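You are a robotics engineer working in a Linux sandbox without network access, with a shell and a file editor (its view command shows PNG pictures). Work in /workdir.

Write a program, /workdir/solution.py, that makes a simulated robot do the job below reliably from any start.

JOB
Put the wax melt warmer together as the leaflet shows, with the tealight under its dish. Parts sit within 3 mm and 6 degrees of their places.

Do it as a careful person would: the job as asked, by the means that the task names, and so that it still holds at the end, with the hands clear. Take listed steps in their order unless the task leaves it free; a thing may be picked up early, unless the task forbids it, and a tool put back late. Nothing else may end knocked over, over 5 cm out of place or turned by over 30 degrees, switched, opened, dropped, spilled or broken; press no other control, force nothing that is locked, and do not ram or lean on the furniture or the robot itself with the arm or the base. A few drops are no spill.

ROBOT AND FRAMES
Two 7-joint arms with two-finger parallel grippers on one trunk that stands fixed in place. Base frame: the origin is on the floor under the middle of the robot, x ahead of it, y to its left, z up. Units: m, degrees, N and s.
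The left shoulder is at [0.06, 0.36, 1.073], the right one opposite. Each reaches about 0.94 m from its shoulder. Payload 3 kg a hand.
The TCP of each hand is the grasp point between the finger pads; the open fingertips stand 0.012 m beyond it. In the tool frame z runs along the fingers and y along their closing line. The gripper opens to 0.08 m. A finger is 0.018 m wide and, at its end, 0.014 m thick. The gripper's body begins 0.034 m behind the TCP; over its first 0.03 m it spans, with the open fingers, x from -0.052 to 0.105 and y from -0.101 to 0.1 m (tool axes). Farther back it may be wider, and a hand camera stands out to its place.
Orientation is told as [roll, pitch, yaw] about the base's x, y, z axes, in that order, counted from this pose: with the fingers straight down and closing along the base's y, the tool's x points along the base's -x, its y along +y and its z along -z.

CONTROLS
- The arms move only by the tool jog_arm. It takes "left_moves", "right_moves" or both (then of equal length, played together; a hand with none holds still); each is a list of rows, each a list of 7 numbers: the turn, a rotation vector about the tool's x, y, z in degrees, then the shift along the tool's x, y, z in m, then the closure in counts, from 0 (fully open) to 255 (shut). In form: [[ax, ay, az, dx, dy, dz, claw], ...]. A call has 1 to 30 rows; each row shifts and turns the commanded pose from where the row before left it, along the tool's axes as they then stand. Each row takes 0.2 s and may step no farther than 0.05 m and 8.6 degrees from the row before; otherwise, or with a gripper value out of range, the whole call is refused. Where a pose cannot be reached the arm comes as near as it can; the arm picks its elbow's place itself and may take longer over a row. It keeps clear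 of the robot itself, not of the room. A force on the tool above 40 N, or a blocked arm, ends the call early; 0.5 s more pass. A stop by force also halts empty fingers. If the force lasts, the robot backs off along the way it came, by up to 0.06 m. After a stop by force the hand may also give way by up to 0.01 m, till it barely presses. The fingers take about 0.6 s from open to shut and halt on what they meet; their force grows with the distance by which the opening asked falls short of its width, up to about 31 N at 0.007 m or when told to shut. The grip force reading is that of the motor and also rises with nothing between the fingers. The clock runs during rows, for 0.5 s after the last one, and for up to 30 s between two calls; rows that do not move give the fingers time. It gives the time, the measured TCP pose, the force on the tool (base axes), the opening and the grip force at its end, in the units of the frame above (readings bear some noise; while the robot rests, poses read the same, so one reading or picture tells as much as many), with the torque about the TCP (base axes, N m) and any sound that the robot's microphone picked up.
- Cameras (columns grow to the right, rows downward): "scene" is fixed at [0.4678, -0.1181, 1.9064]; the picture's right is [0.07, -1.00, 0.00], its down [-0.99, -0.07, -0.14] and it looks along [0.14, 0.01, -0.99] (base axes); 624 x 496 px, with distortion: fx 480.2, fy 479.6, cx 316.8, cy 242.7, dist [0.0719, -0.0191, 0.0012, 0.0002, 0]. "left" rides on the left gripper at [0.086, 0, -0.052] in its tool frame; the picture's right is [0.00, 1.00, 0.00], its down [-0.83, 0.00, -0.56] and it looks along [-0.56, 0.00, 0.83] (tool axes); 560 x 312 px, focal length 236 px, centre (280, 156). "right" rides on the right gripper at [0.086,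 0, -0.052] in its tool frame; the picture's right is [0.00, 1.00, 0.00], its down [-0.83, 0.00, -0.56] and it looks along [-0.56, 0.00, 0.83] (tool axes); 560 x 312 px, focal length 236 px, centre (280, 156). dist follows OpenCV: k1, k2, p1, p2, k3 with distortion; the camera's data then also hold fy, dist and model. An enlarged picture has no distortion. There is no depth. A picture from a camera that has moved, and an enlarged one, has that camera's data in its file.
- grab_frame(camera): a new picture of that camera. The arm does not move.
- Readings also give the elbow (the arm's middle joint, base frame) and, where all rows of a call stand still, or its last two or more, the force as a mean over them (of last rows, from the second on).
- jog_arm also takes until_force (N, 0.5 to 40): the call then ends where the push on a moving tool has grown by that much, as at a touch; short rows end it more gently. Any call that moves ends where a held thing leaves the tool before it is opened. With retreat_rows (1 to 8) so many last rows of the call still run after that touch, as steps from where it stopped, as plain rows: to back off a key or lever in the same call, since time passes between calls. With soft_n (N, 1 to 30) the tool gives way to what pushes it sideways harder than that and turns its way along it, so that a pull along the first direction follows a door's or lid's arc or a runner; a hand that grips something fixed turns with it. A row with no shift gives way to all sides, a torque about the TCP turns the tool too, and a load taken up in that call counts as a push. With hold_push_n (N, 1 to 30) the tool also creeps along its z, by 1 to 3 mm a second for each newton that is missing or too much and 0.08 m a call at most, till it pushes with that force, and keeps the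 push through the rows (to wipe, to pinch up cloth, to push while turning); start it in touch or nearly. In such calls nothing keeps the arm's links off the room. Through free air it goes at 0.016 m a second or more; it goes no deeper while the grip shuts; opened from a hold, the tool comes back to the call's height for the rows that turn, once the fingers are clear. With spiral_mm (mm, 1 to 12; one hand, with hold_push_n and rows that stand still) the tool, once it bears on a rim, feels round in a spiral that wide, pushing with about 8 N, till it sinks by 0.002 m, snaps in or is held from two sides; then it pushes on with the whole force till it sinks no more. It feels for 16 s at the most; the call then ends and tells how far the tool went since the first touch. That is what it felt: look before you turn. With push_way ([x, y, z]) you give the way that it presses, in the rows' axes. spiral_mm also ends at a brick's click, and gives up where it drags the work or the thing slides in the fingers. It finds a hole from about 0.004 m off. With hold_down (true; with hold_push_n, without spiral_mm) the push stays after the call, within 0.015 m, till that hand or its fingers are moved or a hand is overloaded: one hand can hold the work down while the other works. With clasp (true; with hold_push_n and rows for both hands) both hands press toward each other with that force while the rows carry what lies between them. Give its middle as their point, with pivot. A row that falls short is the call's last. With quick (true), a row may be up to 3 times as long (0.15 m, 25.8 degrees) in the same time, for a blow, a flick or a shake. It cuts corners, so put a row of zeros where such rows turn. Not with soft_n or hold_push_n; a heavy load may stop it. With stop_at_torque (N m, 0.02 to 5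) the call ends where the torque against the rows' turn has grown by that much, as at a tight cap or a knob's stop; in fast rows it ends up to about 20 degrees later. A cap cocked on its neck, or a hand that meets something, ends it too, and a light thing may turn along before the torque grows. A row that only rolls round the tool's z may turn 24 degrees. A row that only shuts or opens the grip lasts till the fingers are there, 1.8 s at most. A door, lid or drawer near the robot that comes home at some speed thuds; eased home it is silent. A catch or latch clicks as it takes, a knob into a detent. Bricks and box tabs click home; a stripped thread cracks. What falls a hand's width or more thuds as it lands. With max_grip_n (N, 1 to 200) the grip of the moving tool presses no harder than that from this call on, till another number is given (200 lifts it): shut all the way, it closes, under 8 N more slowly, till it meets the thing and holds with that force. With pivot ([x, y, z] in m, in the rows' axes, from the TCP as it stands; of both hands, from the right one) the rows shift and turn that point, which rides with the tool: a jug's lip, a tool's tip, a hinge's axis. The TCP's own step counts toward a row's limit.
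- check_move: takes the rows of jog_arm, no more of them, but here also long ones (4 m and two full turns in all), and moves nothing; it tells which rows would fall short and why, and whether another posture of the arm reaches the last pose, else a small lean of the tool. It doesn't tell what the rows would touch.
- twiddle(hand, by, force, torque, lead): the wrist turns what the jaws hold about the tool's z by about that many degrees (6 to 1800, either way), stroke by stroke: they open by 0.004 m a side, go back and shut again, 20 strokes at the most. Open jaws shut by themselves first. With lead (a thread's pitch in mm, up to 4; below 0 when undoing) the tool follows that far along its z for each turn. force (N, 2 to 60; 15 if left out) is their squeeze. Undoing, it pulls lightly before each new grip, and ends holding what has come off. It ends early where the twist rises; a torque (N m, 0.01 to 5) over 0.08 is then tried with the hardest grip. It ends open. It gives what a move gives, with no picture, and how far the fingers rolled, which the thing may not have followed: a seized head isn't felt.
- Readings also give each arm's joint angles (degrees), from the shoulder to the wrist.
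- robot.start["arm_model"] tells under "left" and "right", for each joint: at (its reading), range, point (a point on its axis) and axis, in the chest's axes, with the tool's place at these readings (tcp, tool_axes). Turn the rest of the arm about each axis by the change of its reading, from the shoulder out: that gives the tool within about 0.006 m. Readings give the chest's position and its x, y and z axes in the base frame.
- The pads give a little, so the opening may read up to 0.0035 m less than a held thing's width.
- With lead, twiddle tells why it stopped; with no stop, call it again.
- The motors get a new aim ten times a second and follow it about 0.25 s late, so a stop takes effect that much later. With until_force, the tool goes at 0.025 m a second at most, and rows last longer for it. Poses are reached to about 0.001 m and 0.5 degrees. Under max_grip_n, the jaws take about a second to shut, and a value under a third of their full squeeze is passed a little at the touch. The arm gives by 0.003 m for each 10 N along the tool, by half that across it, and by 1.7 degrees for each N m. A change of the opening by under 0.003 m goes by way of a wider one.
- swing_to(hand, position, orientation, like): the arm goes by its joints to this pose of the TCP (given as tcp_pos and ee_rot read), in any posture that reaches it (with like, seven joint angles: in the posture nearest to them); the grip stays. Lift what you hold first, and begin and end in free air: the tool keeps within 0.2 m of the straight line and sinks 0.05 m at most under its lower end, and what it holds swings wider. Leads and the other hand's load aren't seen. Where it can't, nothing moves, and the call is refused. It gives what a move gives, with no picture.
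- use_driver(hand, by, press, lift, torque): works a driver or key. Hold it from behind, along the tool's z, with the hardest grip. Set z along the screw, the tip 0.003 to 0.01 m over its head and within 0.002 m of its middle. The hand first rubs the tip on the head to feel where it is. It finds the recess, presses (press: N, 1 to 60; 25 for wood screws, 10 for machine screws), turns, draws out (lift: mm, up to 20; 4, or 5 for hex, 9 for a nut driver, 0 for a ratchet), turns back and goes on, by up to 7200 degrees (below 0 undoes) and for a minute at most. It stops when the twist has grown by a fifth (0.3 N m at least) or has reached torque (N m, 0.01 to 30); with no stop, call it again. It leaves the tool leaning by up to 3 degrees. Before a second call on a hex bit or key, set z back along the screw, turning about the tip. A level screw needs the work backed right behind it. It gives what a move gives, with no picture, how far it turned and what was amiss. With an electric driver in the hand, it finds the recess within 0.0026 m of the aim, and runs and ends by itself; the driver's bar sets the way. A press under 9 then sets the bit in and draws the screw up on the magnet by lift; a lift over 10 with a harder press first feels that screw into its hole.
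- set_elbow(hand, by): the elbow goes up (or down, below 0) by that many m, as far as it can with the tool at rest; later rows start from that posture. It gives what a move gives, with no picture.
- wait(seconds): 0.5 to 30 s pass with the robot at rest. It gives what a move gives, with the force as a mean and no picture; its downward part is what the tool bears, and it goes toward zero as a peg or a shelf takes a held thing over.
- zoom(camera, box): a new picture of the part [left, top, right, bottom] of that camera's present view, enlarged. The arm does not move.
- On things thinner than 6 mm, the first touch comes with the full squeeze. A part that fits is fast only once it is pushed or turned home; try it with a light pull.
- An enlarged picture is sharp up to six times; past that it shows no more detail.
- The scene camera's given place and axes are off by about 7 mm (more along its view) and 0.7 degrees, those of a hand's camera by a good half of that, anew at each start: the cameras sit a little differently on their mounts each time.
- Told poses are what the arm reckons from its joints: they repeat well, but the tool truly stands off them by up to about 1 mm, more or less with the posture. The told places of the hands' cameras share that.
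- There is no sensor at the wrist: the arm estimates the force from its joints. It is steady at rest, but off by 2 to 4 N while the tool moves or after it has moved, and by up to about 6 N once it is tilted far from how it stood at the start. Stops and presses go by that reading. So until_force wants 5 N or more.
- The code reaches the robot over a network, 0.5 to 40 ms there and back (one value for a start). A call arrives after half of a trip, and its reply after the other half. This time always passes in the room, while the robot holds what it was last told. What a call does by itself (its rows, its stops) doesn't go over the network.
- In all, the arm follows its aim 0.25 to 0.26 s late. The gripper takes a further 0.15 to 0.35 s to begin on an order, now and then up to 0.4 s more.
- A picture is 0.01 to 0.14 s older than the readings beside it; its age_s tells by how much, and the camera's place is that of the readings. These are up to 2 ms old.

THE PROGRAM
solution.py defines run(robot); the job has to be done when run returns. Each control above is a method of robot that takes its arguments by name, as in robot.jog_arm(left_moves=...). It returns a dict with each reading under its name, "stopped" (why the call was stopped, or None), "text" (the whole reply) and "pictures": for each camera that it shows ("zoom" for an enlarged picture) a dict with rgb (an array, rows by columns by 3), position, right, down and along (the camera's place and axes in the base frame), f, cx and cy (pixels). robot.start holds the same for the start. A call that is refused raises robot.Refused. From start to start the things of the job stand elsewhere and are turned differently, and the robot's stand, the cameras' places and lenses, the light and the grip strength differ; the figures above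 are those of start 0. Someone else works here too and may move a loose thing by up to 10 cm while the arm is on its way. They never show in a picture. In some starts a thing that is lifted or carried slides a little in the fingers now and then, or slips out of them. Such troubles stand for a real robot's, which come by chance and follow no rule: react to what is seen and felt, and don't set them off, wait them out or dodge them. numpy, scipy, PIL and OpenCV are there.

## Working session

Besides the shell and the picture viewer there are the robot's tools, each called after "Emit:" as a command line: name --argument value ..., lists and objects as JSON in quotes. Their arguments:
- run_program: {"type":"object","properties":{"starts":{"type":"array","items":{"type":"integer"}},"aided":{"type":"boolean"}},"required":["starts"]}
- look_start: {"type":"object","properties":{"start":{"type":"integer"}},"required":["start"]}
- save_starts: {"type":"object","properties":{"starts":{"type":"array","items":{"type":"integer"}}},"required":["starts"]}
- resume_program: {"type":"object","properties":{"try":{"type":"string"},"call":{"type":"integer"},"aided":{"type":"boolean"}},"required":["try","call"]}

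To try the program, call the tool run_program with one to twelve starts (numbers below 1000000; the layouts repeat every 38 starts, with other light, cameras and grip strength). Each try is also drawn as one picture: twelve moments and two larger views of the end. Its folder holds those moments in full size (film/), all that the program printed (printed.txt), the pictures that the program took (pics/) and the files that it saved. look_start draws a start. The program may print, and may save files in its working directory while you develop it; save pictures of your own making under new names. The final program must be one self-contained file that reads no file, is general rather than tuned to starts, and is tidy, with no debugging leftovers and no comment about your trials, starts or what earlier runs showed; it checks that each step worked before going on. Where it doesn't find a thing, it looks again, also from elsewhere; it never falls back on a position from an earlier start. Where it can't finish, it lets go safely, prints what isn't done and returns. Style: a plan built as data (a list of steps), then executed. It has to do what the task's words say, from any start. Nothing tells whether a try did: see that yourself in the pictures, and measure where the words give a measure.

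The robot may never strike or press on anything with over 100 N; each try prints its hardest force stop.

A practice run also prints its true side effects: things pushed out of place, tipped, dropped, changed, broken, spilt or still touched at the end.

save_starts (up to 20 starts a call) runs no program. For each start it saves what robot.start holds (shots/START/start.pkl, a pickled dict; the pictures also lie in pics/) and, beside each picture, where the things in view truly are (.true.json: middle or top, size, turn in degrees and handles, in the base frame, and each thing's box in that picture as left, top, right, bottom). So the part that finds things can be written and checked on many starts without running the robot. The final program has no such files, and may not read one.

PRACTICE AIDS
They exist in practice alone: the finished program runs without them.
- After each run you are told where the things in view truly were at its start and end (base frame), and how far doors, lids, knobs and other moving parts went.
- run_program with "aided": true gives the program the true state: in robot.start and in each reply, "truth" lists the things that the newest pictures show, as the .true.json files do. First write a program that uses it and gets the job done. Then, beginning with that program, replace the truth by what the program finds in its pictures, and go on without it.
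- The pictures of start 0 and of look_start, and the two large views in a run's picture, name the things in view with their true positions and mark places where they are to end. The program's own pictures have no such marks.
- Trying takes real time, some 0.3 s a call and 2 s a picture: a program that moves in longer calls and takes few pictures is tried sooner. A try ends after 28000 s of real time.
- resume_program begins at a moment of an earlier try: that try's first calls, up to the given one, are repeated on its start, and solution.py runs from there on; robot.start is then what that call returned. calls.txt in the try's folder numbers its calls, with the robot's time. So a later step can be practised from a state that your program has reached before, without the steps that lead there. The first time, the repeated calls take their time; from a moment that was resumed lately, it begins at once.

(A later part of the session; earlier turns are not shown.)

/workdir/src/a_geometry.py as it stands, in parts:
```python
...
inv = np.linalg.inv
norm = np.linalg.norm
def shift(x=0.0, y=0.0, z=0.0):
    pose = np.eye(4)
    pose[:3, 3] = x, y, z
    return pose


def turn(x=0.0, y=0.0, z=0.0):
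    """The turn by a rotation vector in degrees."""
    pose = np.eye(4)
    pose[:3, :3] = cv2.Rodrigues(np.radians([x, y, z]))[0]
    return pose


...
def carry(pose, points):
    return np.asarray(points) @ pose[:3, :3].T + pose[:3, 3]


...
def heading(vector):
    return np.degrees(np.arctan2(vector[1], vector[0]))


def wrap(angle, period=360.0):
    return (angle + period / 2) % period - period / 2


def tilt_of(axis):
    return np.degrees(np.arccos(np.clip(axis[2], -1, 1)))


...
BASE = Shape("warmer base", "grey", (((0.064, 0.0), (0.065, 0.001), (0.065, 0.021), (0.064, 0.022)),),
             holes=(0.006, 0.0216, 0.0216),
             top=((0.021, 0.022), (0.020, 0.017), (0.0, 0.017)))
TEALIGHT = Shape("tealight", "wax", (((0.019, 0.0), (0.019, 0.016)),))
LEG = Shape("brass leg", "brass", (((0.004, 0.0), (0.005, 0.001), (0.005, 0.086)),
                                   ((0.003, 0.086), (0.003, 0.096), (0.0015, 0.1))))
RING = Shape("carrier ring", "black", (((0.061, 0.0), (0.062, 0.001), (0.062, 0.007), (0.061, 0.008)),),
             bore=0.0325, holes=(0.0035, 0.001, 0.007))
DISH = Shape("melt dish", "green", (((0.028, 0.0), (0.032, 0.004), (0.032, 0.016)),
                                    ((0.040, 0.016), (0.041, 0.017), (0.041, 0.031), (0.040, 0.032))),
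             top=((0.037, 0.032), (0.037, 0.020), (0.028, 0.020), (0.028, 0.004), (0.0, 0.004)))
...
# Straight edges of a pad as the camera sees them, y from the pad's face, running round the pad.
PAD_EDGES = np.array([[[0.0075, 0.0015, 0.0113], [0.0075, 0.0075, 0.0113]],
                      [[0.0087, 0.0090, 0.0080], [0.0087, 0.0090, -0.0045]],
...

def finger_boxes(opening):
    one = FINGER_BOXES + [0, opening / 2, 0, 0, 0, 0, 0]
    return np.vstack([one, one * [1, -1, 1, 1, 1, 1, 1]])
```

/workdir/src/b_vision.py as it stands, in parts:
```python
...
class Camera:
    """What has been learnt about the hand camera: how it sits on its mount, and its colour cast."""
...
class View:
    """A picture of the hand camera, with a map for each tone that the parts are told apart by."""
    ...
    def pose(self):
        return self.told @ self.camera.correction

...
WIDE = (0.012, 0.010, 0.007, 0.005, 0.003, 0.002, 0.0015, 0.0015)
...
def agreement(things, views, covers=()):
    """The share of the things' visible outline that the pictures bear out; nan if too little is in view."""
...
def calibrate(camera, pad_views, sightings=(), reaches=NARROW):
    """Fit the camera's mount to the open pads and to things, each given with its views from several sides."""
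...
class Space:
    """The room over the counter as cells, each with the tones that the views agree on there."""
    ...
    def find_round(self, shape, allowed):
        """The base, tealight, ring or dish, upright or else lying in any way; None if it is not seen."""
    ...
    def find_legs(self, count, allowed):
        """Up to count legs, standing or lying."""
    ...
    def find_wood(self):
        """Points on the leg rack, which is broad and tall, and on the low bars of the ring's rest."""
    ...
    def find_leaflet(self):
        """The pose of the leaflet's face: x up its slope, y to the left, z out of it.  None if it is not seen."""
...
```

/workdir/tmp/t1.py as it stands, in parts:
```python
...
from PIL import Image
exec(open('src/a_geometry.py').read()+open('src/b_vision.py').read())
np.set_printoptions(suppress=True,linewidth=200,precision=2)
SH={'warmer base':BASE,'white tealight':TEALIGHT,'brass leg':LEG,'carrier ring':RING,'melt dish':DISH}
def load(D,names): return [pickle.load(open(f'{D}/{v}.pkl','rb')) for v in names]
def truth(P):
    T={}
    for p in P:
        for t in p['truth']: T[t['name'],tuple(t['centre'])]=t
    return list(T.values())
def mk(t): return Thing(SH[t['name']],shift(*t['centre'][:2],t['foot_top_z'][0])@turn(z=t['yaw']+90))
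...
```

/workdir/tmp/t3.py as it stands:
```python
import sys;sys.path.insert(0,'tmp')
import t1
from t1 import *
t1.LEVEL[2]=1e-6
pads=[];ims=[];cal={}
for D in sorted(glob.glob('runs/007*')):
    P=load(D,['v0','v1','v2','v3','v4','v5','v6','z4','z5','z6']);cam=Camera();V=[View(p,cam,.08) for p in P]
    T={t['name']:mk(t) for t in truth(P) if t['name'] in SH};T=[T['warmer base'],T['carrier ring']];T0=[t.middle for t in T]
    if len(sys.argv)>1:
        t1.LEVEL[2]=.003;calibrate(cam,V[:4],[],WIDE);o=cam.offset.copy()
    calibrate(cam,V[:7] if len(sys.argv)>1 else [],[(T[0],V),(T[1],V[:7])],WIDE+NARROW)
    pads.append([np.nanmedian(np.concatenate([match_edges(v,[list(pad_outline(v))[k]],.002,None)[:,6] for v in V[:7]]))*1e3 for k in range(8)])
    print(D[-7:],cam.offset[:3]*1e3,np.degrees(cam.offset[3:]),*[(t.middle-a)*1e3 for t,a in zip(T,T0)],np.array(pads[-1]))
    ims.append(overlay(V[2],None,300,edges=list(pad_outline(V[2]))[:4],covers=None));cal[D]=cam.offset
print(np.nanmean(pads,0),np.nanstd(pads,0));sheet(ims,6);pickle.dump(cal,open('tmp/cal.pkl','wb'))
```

View /workdir/tmp/a.png

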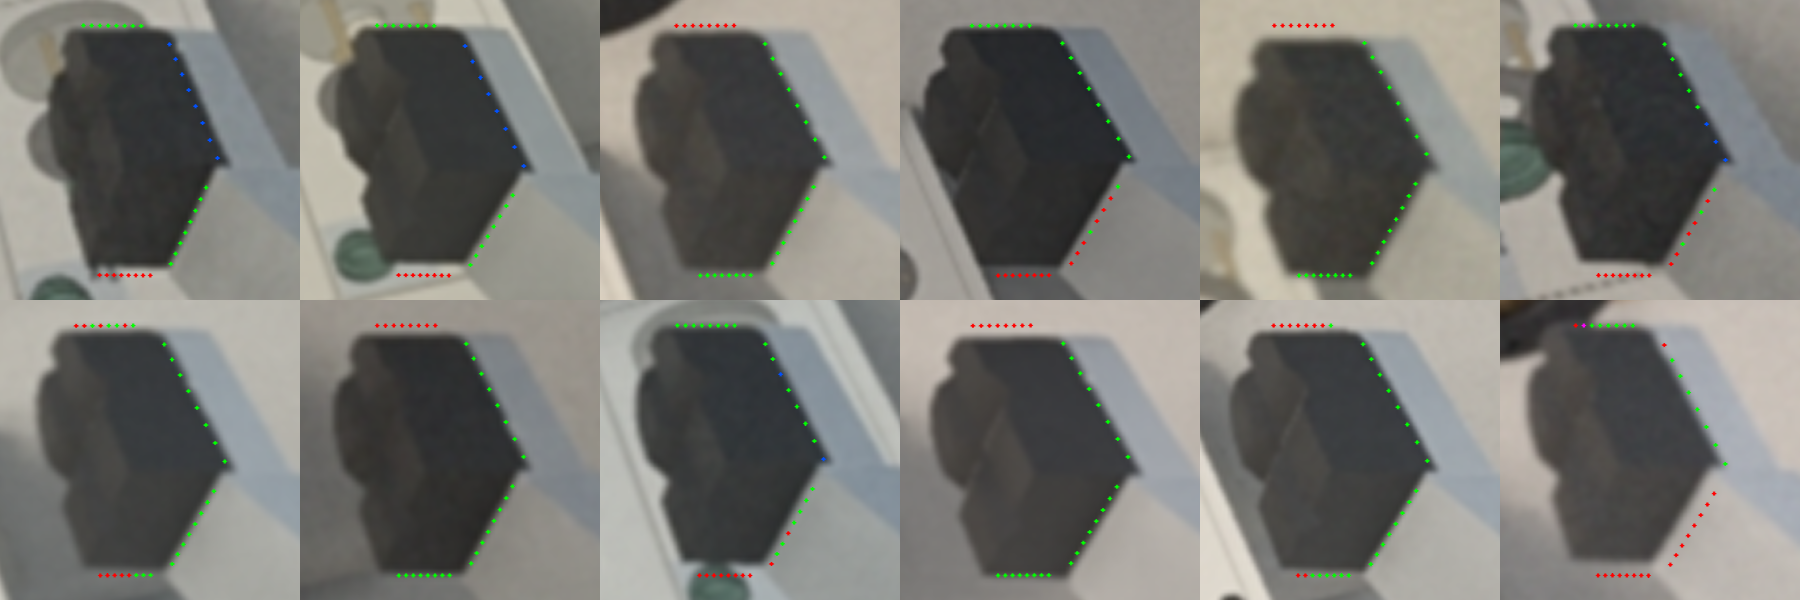

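```bash
cd /workdir; python3 - <<'E'
s=open('src/a_geometry.py').read()
a=s.index('PAD_EDGES =');b=s.index('def finger_boxes')
s=s[:a]+'''PAD_EDGES = np.array([[[0.0073, 0.0015, 0.0110], [0.0073, 0.0075, 0.0110]],
                      [[0.0087, 0.0096, 0.0080], [0.0087, 0.0096, -0.0040]],
                      [[0.0065, 0.0078, -0.0060], [-0.0055, 0.0078, -0.0060]],
                      [[-0.0084, 0.0070, -0.0054], [-0.0084, 0.0020, -0.0054]]])


'''+s[b:]
open('src/a_geometry.py','w').write(s)
E
python3 tmp/t3.py 1 | cut -c1-160
cat > tmp/t4.py <<'E'
import sys;sys.path.insert(0,'tmp')
from t1 import *
for D in sorted(glob.glob('runs/007*')):
    P=load(D,['v0','v1','v2','v3','v4','v5','v6']);cam=Camera();t0=time.time();V=[View(p,cam,.08) for p in P[:4]]
    calibrate(cam,V,[],WIDE);S=Space(V);t1=time.time();L=S.find_leaflet();t2=time.time();TR=truth(P);out=[]
    for t in TR:
        if t['name']=='leaflet':
            F=shift(*t['centre'][:2],.91)@turn(z=t['yaw']+90)@shift(-.0965)@turn(y=-62)
            out.append('leaf '+('None' if L is None else str(((L-F)[:2,3]*1e3).round())+' %d'%round(heading(L[:3,0])-heading(F[:3,0]))))
    ok=lambda p: carry(inv(L),p)[...,2]>.012 if L is not None else p[...,0]<1
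    for sh in (BASE,TEALIGHT,RING,DISH,LEG):
        for f in (S.find_legs(3,ok) if sh is LEG else [S.find_round(sh,ok)]):
            if f is None: out.append(sh.name+' NONE');continue
            g=min((mk(t) for t in TR if SH.get(t['name']) is sh),key=lambda g:norm(g.middle-f.middle))
            out.append('%s %.1f/%.0f/%.2f'%(sh.name[-3:],norm(g.middle-f.middle)*1e3,tilt_of(f.axis),agreement([f],V))+(' y%.0f'%wrap(heading(f.pose[:3,0])-heading(g.pose[:3,0]),120) if sh.holes else ''))
    print(D[-7:],' | '.join(out),'T %.1f %.1f %.1f'%(t1-t0,t2-t1,time.time()-t2),len(S.find_wood()))
E
python3 tmp/t4.py
```

```text
_start0 [ 6.43  0.73 -6.59] [ 0.06  0.05 -0.48] [ 0.22  0.51 -0.1 ] [ 0.56  1.21 -0.67] [-0.13 -0.01 -0.05 -0.11  0.04 -0.05  0.09  0.01]
_start1 [-0.42 -4.   -2.93] [ 0.08 -0.34 -0.23] [0.29 0.38 0.32] [ 0.85  0.85 -0.25] [-0.1   0.02 -0.02 -0.09 -0.    0.05  0.06  0.02]
start10 [-1.41 -0.08 -6.61] [0.43 0.02 0.16] [ 0.57  0.34 -0.28] [ 0.03  0.12 -0.72] [-0.01 -0.    0.03  0.03  0.13 -0.02 -0.    0.02]
start12 [-2.39  4.25  1.17] [0.35 0.02 0.08] [-0.28 -0.46  0.19] [ 0.18 -0.17 -0.59] [ 0.02  0.01  0.04 -0.03 -0.01 -0.04  0.01  0.  ]
start24 [-3.34  2.64 -5.66] [ 0.36 -0.24  0.04] [ 0.23  1.73 -0.98] [ 0.32  2.94 -1.27] [ 0.13  0.   -0.01 -0.01  0.11 -0.01  0.06  0.2 ]
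start27 [-0.3   0.95 -2.23] [ 0.16 -0.4   0.02] [-0.1  -0.21  0.17] [ 0.06 -0.28 -0.44] [-0.01 -0.02  0.02  0.02  0.01 -0.11  0.   -0.03]
start28 [2.53 0.46 2.14] [ 0.36 -0.12  0.29] [-0.28  0.17 -0.18] [-0.22  0.26 -1.08] [-0.01 -0.02 -0.02  0.01  0.12 -0.02  0.02  0.05]
_start3 [-1.91 -0.2  -9.22] [-0.25  0.04 -0.25] [ 0.25 -0.56 -0.5 ] [-0.11 -0.   -1.73] [-0.   -0.03  0.   -0.06  0.05 -0.03  0.05  0.04]
start36 [ 1.82  1.28 -1.99] [ 0.5  -0.01 -0.04] [ 0.21 -0.19  0.25] [ 1.43 -0.29 -0.03] [-0.02 -0.03  0.01  0.02  0.12 -0.04 -0.01  0.02]
_start4 [-3.28  1.95 -0.96] [-0.13  0.15  0.14] [-0.24  0.39 -0.95] [ 0.3   1.72 -1.73] [ 0.01 -0.    0.01  0.    0.04  0.01  0.05  0.05]
_start6 [0.26 1.91 3.8 ] [ 0.16 -0.2   0.07] [ 0.46  0.48 -0.22] [ 0.09  0.26 -1.08] [-0.   -0.03  0.01 -0.1   0.03  0.02  0.01  0.02]
_start9 [ 2.03 -0.56  1.04] [-0.17 -0.34 -0.14] [ 0.71 -1.18  0.61] [ 0.57 -0.75 -0.67] [ 0.03  0.03  0.01  0.09  0.08 -0.02 -0.    0.04]
[-0.01 -0.01  0.   -0.02  0.06 -0.02  0.03  0.04] [0.06 0.02 0.02 0.06 0.05 0.04 0.03 0.05]
_start0 leaf [ 1. -2.] 1 | warmer base NONE | ght 1.4/2/1.00 | ing 1.7/0/0.91 y-0 | ish 0.6/4/0.80 | leg 1.0/1/0.82 | leg 11.6/179/0.67 | leg 0.7/0/0.64 T 0.3 0.3 3.8 4110
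_start1 leaf [ 2. -1.] -1 | warmer base NONE | ght 0.9/1/0.94 | ing 1.1/0/0.88 y0 | ish 0.7/6/0.71 | leg 1.7/1/0.75 | leg 0.8/0/0.69 | leg 1.3/0/0.67 T 0.2 0.2 6.2 4188
start10 leaf None | warmer base NONE | ght 1.3/1/0.91 | ing 2.0/1/0.83 y-2 | ish 11.3/168/0.68 | leg 2.3/0/0.79 | leg 3.3/0/0.77 | leg 1.5/0/0.75 T 0.2 0.2 7.8 4434
start12 leaf [4. 5.] -2 | warmer base NONE | ght 2.6/3/1.00 | ing 2.4/0/0.88 y-3 | ish 12.0/168/0.74 | leg 1.0/0/0.80 | leg 0.8/0/0.79 | leg 1.0/1/0.74 T 0.2 0.2 6.3 4524
start24 leaf [6. 1.] -2 | warmer base NONE | ght 3.1/1/0.93 | ing 3.5/0/0.79 y1 | ish 9.7/168/0.70 | leg 3.1/2/0.67 | leg 4.6/0/0.67 | leg 3.2/2/0.64 T 0.2 0.2 14.7 4244
start27 leaf [-1.  2.] 1 | ase 1.0/0/0.85 y-0 | ght 2.0/2/0.90 | ing 0.9/0/0.85 y0 | ish 3.5/15/0.57 | leg 1.7/1/0.72 | leg 1.6/1/0.63 | leg 2.8/1/0.58 T 0.2 0.2 5.5 4002
start28 leaf None | warmer base NONE | ght 2.3/2/1.00 | ing 0.9/0/0.88 y-2 | ish 9.9/168/0.73 | leg 1.2/2/0.76 | leg 2.9/1/0.71 | leg 0.4/1/0.70 T 0.3 0.3 7.3 4170
_start3 leaf [-5.  2.] -1 | warmer base NONE | ght 2.6/1/0.82 | ing 3.5/0/0.88 y-1 | ish 15.5/179/0.61 | leg 1.3/2/0.76 | leg 1.8/1/0.65 | leg 2.8/1/0.62 T 0.2 0.2 5.8 3970
start36 leaf [ 4. -5.] 0 | warmer base NONE | ght 3.4/3/0.97 | ing 3.7/1/0.85 y-0 | ish 11.8/168/0.62 | leg 3.3/1/0.69 | leg 2.9/1/0.61 | leg 12.7/179/0.58 T 0.2 0.2 5.1 4098
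_start4 leaf [-6.  3.] 0 | ase 2.6/0/0.81 y0 | ght 2.5/2/1.00 | ing 3.8/0/0.88 y-1 | ish 9.7/172/0.57 | leg 2.3/0/0.77 | leg 3.4/0/0.74 | leg 2.2/0/0.73 T 0.2 0.3 5.7 4114
_start6 leaf [ 2. -1.] -1 | warmer base NONE | ght 1.3/2/1.00 | ing 0.8/0/0.90 y-2 | ish 10.3/169/0.80 | leg 0.8/1/0.74 | leg 2.3/0/0.70 | leg 2.4/1/0.69 T 0.3 0.3 6.4 4294
_start9 leaf None | ase 8.2/0/0.51 y-1 | ght 1.9/2/0.89 | ing 3.7/1/0.84 y-13 | ish 2.1/8/0.61 | leg 0.9/1/0.71 | leg 12.6/179/0.67 | leg 7.4/1/0.58 T 0.2 0.2 5.0 4244
```

```bash
cd /workdir && ls -la . src dev tmp runs | head -150 && cat src/a_geometry.py
```

```text
.:
total 40
drwxr-xr-x  9 agent agent 4096 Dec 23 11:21 .
drwxr-xr-x 22 root  root  4096 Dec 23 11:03 ..
drwxr-xr-x  2 agent agent 4096 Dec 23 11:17 dev
drwxr-xr-x  2 agent agent 4096 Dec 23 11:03 pics
drwxr-xr-x 18 agent agent 4096 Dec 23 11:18 runs
drwxr-xr-x 40 agent agent 4096 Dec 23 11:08 shots
-rw-r--r--  1 agent agent 3479 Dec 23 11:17 solution.py
drwxr-xr-x  2 agent agent 4096 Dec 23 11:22 src
drwxr-xr-x  3 agent agent 4096 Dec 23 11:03 start0
drwxr-xr-x  2 agent agent 4096 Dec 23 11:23 tmp

dev:
total 28
drwxr-xr-x 2 agent agent 4096 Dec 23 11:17 .
drwxr-xr-x 9 agent agent 4096 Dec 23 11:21 ..
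-rw-r--r-- 1 agent agent 2851 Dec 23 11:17 common.py
-rw-r--r-- 1 agent agent 1293 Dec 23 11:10 e1.py
-rw-r--r-- 1 agent agent 1305 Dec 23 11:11 e2.py
-rw-r--r-- 1 agent agent 2411 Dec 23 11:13 e3.py
-rw-r--r-- 1 agent agent  628 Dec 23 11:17 e4.py

runs:
total 72
drwxr-xr-x 18 agent agent 4096 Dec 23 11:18 .
drwxr-xr-x  9 agent agent 4096 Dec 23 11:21 ..
drwxr-xr-x  4 agent agent 4096 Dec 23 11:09 003_start2
drwxr-xr-x  4 agent agent 4096 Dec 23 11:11 004_start2
drwxr-xr-x  4 agent agent 4096 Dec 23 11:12 005_start2
drwxr-xr-x  4 agent agent 4096 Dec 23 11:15 006_start2
drwxr-xr-x  4 agent agent 4096 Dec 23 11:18 007_start0
drwxr-xr-x  4 agent agent 4096 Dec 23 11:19 007_start1
drwxr-xr-x  4 agent agent 4096 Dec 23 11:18 007_start10
drwxr-xr-x  4 agent agent 4096 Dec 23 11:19 007_start12
drwxr-xr-x  4 agent agent 4096 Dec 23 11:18 007_start24
drwxr-xr-x  4 agent agent 4096 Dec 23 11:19 007_start27
drwxr-xr-x  4 agent agent 4096 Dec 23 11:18 007_start28
drwxr-xr-x  4 agent agent 4096 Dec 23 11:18 007_start3
drwxr-xr-x  4 agent agent 4096 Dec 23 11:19 007_start36
drwxr-xr-x  4 agent agent 4096 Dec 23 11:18 007_start4
drwxr-xr-x  4 agent agent 4096 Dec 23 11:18 007_start6
drwxr-xr-x  4 agent agent 4096 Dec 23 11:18 007_start9

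src:
total 40
drwxr-xr-x 2 agent agent  4096 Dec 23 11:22 .
drwxr-xr-x 9 agent agent  4096 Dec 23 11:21 ..
-rw-r--r-- 1 agent agent  7186 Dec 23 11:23 a_geometry.py
-rw-r--r-- 1 agent agent 21453 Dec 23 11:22 b_vision.py

tmp:
total 18168
drwxr-xr-x 2 agent agent    4096 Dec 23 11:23 .
drwxr-xr-x 9 agent agent    4096 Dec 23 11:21 ..
-rw-r--r-- 1 agent agent  670243 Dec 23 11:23 a.png
-rw-r--r-- 1 agent agent 1274363 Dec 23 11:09 b.png
-rw-r--r-- 1 agent agent    1280 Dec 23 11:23 cal.pkl
-rw-r--r-- 1 agent agent    1960 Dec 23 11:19 col.py
-rw-r--r-- 1 agent agent     622 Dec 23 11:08 l2.py
-rw-r--r-- 1 agent agent     873 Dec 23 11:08 list.py
-rw-r--r-- 1 agent agent   32155 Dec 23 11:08 list.txt
-rw-r--r-- 1 agent agent    2989 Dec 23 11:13 meas.py
-rw-r--r-- 1 agent agent     296 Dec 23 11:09 mont.py
-rw-r--r-- 1 agent agent 2616090 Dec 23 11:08 sheet0.png
-rw-r--r-- 1 agent agent 2558847 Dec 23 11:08 sheet1.png
-rw-r--r-- 1 agent agent 2579522 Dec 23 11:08 sheet2.png
-rw-r--r-- 1 agent agent 2648083 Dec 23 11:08 sheet3.png
-rw-r--r-- 1 agent agent 2661544 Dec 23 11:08 sheet4.png
-rw-r--r-- 1 agent agent 2605008 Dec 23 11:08 sheet5.png
-rw-r--r-- 1 agent agent  896421 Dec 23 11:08 sheet6.png
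-rw-r--r-- 1 agent agent    3308 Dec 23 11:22 t1.py
-rw-r--r-- 1 agent agent     541 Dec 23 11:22 t2.py
-rw-r--r-- 1 agent agent    1034 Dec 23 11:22 t3.py
-rw-r--r-- 1 agent agent    1264 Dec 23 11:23 t4.py
"""Assemble the wax melt warmer: tealight, three legs, carrier ring, melt dish.

The right hand does the work.  Its camera is calibrated on the finger pads and the parts, and every
part is located by fitting its outline to pictures from several sides.  PLAN, at the end of the file,
lists the leaflet's steps; each is repeated until the pictures show the part in its place.

Poses are 4 x 4 matrices in the robot's base frame; lengths are in m.
"""
from dataclasses import dataclass
from functools import cached_property
from itertools import islice, product

import cv2
import numpy as np
from scipy.spatial.transform import Rotation

# ---------------------------------------------------------------------------------------- geometry

UP = np.array([0.0, 0.0, 1.0])
inv = np.linalg.inv
norm = np.linalg.norm


def shift(x=0.0, y=0.0, z=0.0):
    pose = np.eye(4)
    pose[:3, 3] = x, y, z
    return pose


def turn(x=0.0, y=0.0, z=0.0):
    """The turn by a rotation vector in degrees."""
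    pose = np.eye(4)
    pose[:3, :3] = cv2.Rodrigues(np.radians([x, y, z]))[0]
    return pose


def turn_of(pose):
    return Rotation.from_matrix(pose[:3, :3]).as_rotvec(degrees=True)


def carry(pose, points):
    return np.asarray(points) @ pose[:3, :3].T + pose[:3, 3]


def unit(vectors):
    return vectors / np.maximum(norm(vectors, axis=-1, keepdims=True), 1e-12)


def heading(vector):
    return np.degrees(np.arctan2(vector[1], vector[0]))


def wrap(angle, period=360.0):
    return (angle + period / 2) % period - period / 2


def tilt_of(axis):
    return np.degrees(np.arccos(np.clip(axis[2], -1, 1)))


def lean_to(axis):
    """The shortest turn that takes z to the axis."""
    return turn(z=heading(axis)) @ turn(y=tilt_of(axis)) @ turn(z=-heading(axis))


def circle(radius, z, count=48, x=0.0, y=0.0):
    angles = np.arange(count) * 2 * np.pi / count
    return np.column_stack([x + radius * np.cos(angles), y + radius * np.sin(angles), np.full(count, z)])


def ramp(value, zero, one):
    return np.clip((value - zero) / (one - zero), 0, 1)


# ------------------------------------------------------------------------------------------- parts

@dataclass(frozen=True)
class Shape:
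    """A turned part.  Its frame has the origin in the middle of its foot and z along its axis."""
    name: str
    tone: str
    sections: tuple         # convex pieces, each a run of (radius, z)
    bore: float = 0.0       # radius of the opening right through its middle
    holes: tuple = ()       # the three holes on the leg circle: (radius, lower z, upper z)
    top: tuple = ()         # the upper face as a run of (radius, z), where it is not flat

    @cached_property
    def radius(self):
        return max(r for section in self.sections for r, _ in section)

    @cached_property
    def height(self):
        return self.sections[-1][-1][1]

    @cached_property
    def skin(self):
        """Points all over its surface."""
        corners = [(self.bore, 0.0), *sum(self.sections, ()), *(self.top or [(self.bore, self.height)])]
        profile = [point for a, b in zip(corners, corners[1:])
                   for point in np.linspace(a, b, 2 + int(norm(np.subtract(a, b)) / 0.006))[1:]]
        return np.vstack([circle(r, z, max(8, int(r * 1100))) for r, z in profile])


BASE = Shape("warmer base", "grey", (((0.064, 0.0), (0.065, 0.001), (0.065, 0.021), (0.064, 0.022)),),
             holes=(0.006, 0.0216, 0.0216),
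             top=((0.021, 0.022), (0.020, 0.017), (0.0, 0.017)))
TEALIGHT = Shape("tealight", "wax", (((0.019, 0.0), (0.019, 0.016)),))
LEG = Shape("brass leg", "brass", (((0.004, 0.0), (0.005, 0.001), (0.005, 0.086)),
                                   ((0.003, 0.086), (0.003, 0.096), (0.0015, 0.1))))
RING = Shape("carrier ring", "black", (((0.061, 0.0), (0.062, 0.001), (0.062, 0.007), (0.061, 0.008)),),
             bore=0.0325, holes=(0.0035, 0.001, 0.007))
DISH = Shape("melt dish", "green", (((0.028, 0.0), (0.032, 0.004), (0.032, 0.016)),
                                    ((0.040, 0.016), (0.041, 0.017), (0.041, 0.031), (0.040, 0.032))),
             top=((0.037, 0.032), (0.037, 0.020), (0.028, 0.020), (0.028, 0.004), (0.0, 0.004)))

LEG_CIRCLE = circle(0.05, 0.0, 3)
WAX = (0.0185, 0.015, 0.016)        # radius, the wax's height and that of the rim round it
COUNTER = 0.91                      # nominal height; the true one is measured at the warmer base

# The leaflet leans back on its stand.  On its face, (up the slope, to the left) count from the middle
# of its lower edge; the printed dishes and ring are the marks that it is found by.
LEAFLET_SIZE = (0.30, 0.42)
LEAFLET_SLOPE = 62.0
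LEAFLET_MARKS = (("green", 0.069, -0.126, 0.024), ("black", 0.069, -0.126, 0.044),
                 ("green", 0.113, 0.025, 0.014), ("green", 0.093, 0.152, 0.008))


@dataclass(eq=False)
class Thing:
    shape: Shape
    pose: np.ndarray

    @property
    def axis(self):
        return self.pose[:3, 2]

    @property
    def middle(self):
        return carry(self.pose, UP * self.shape.height / 2)

    @property
    def skin(self):
        return carry(self.pose, self.shape.skin)

    def distance(self, points):
        """How far the points are outside the cylinder that encloses it."""
        local = carry(inv(self.pose), points)
        half = self.shape.height / 2
        return np.hypot(np.maximum(np.hypot(local[..., 0], local[..., 1]) - self.shape.radius, 0),
                        np.maximum(abs(local[..., 2] - half) - half, 0))


def thing_at(shape, middle, axis=UP):
    return Thing(shape, shift(*middle) @ lean_to(axis) @ shift(z=-shape.height / 2))


# ---------------------------------------------------------------------------------------- the hand

FINGERS_DOWN = np.diag([-1.0, 1.0, -1.0, 1.0])
CAMERA_MOUNT = shift(0.0863, 0.0, -0.0511) @ turn(y=-34.2) @ turn(z=90)
FULL_OPENING = 0.08
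PAD_MIDDLE = 0.003                  # along the tool's z
PAD_HALF = 0.009

# Rounded boxes in the tool frame: middle, half sizes, rounding.  A finger's y counts from its pad's face.
FINGER_BOXES = np.array([[0.0, 0.007, 0.003, 0.007, 0.005, 0.007, 0.002],
                         [0.0, 0.0135, -0.011, 0.008, 0.0045, 0.004, 0.002],
                         [0.0, 0.0185, -0.025, 0.0085, 0.0065, 0.008, 0.002]])
BODY_BOXES = np.array([[0.0, 0.0, -0.067, 0.015, 0.097, 0.027, 0.006],
                       [-0.038, 0.0, -0.065, 0.015, 0.045, 0.020, 0.0],
                       [0.0945, 0.0, -0.0665, 0.0, 0.006, 0.0, 0.021],
                       [0.05, 0.0, -0.086, 0.03, 0.008, 0.015, 0.0],
                       [0.0, 0.0, -0.19, 0.03, 0.05, 0.06, 0.03]])

# Straight edges of a pad as the camera sees them, y from the pad's face, running round the pad.
PAD_EDGES = np.array([[[0.0073, 0.0015, 0.0110], [0.0073, 0.0075, 0.0110]],
                      [[0.0087, 0.0096, 0.0080], [0.0087, 0.0096, -0.0040]],
                      [[0.0065, 0.0078, -0.0060], [-0.0055, 0.0078, -0.0060]],
                      [[-0.0084, 0.0070, -0.0054], [-0.0084, 0.0020, -0.0054]]])


def finger_boxes(opening):
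    one = FINGER_BOXES + [0, opening / 2, 0, 0, 0, 0, 0]
    return np.vstack([one, one * [1, -1, 1, 1, 1, 1, 1]])
```

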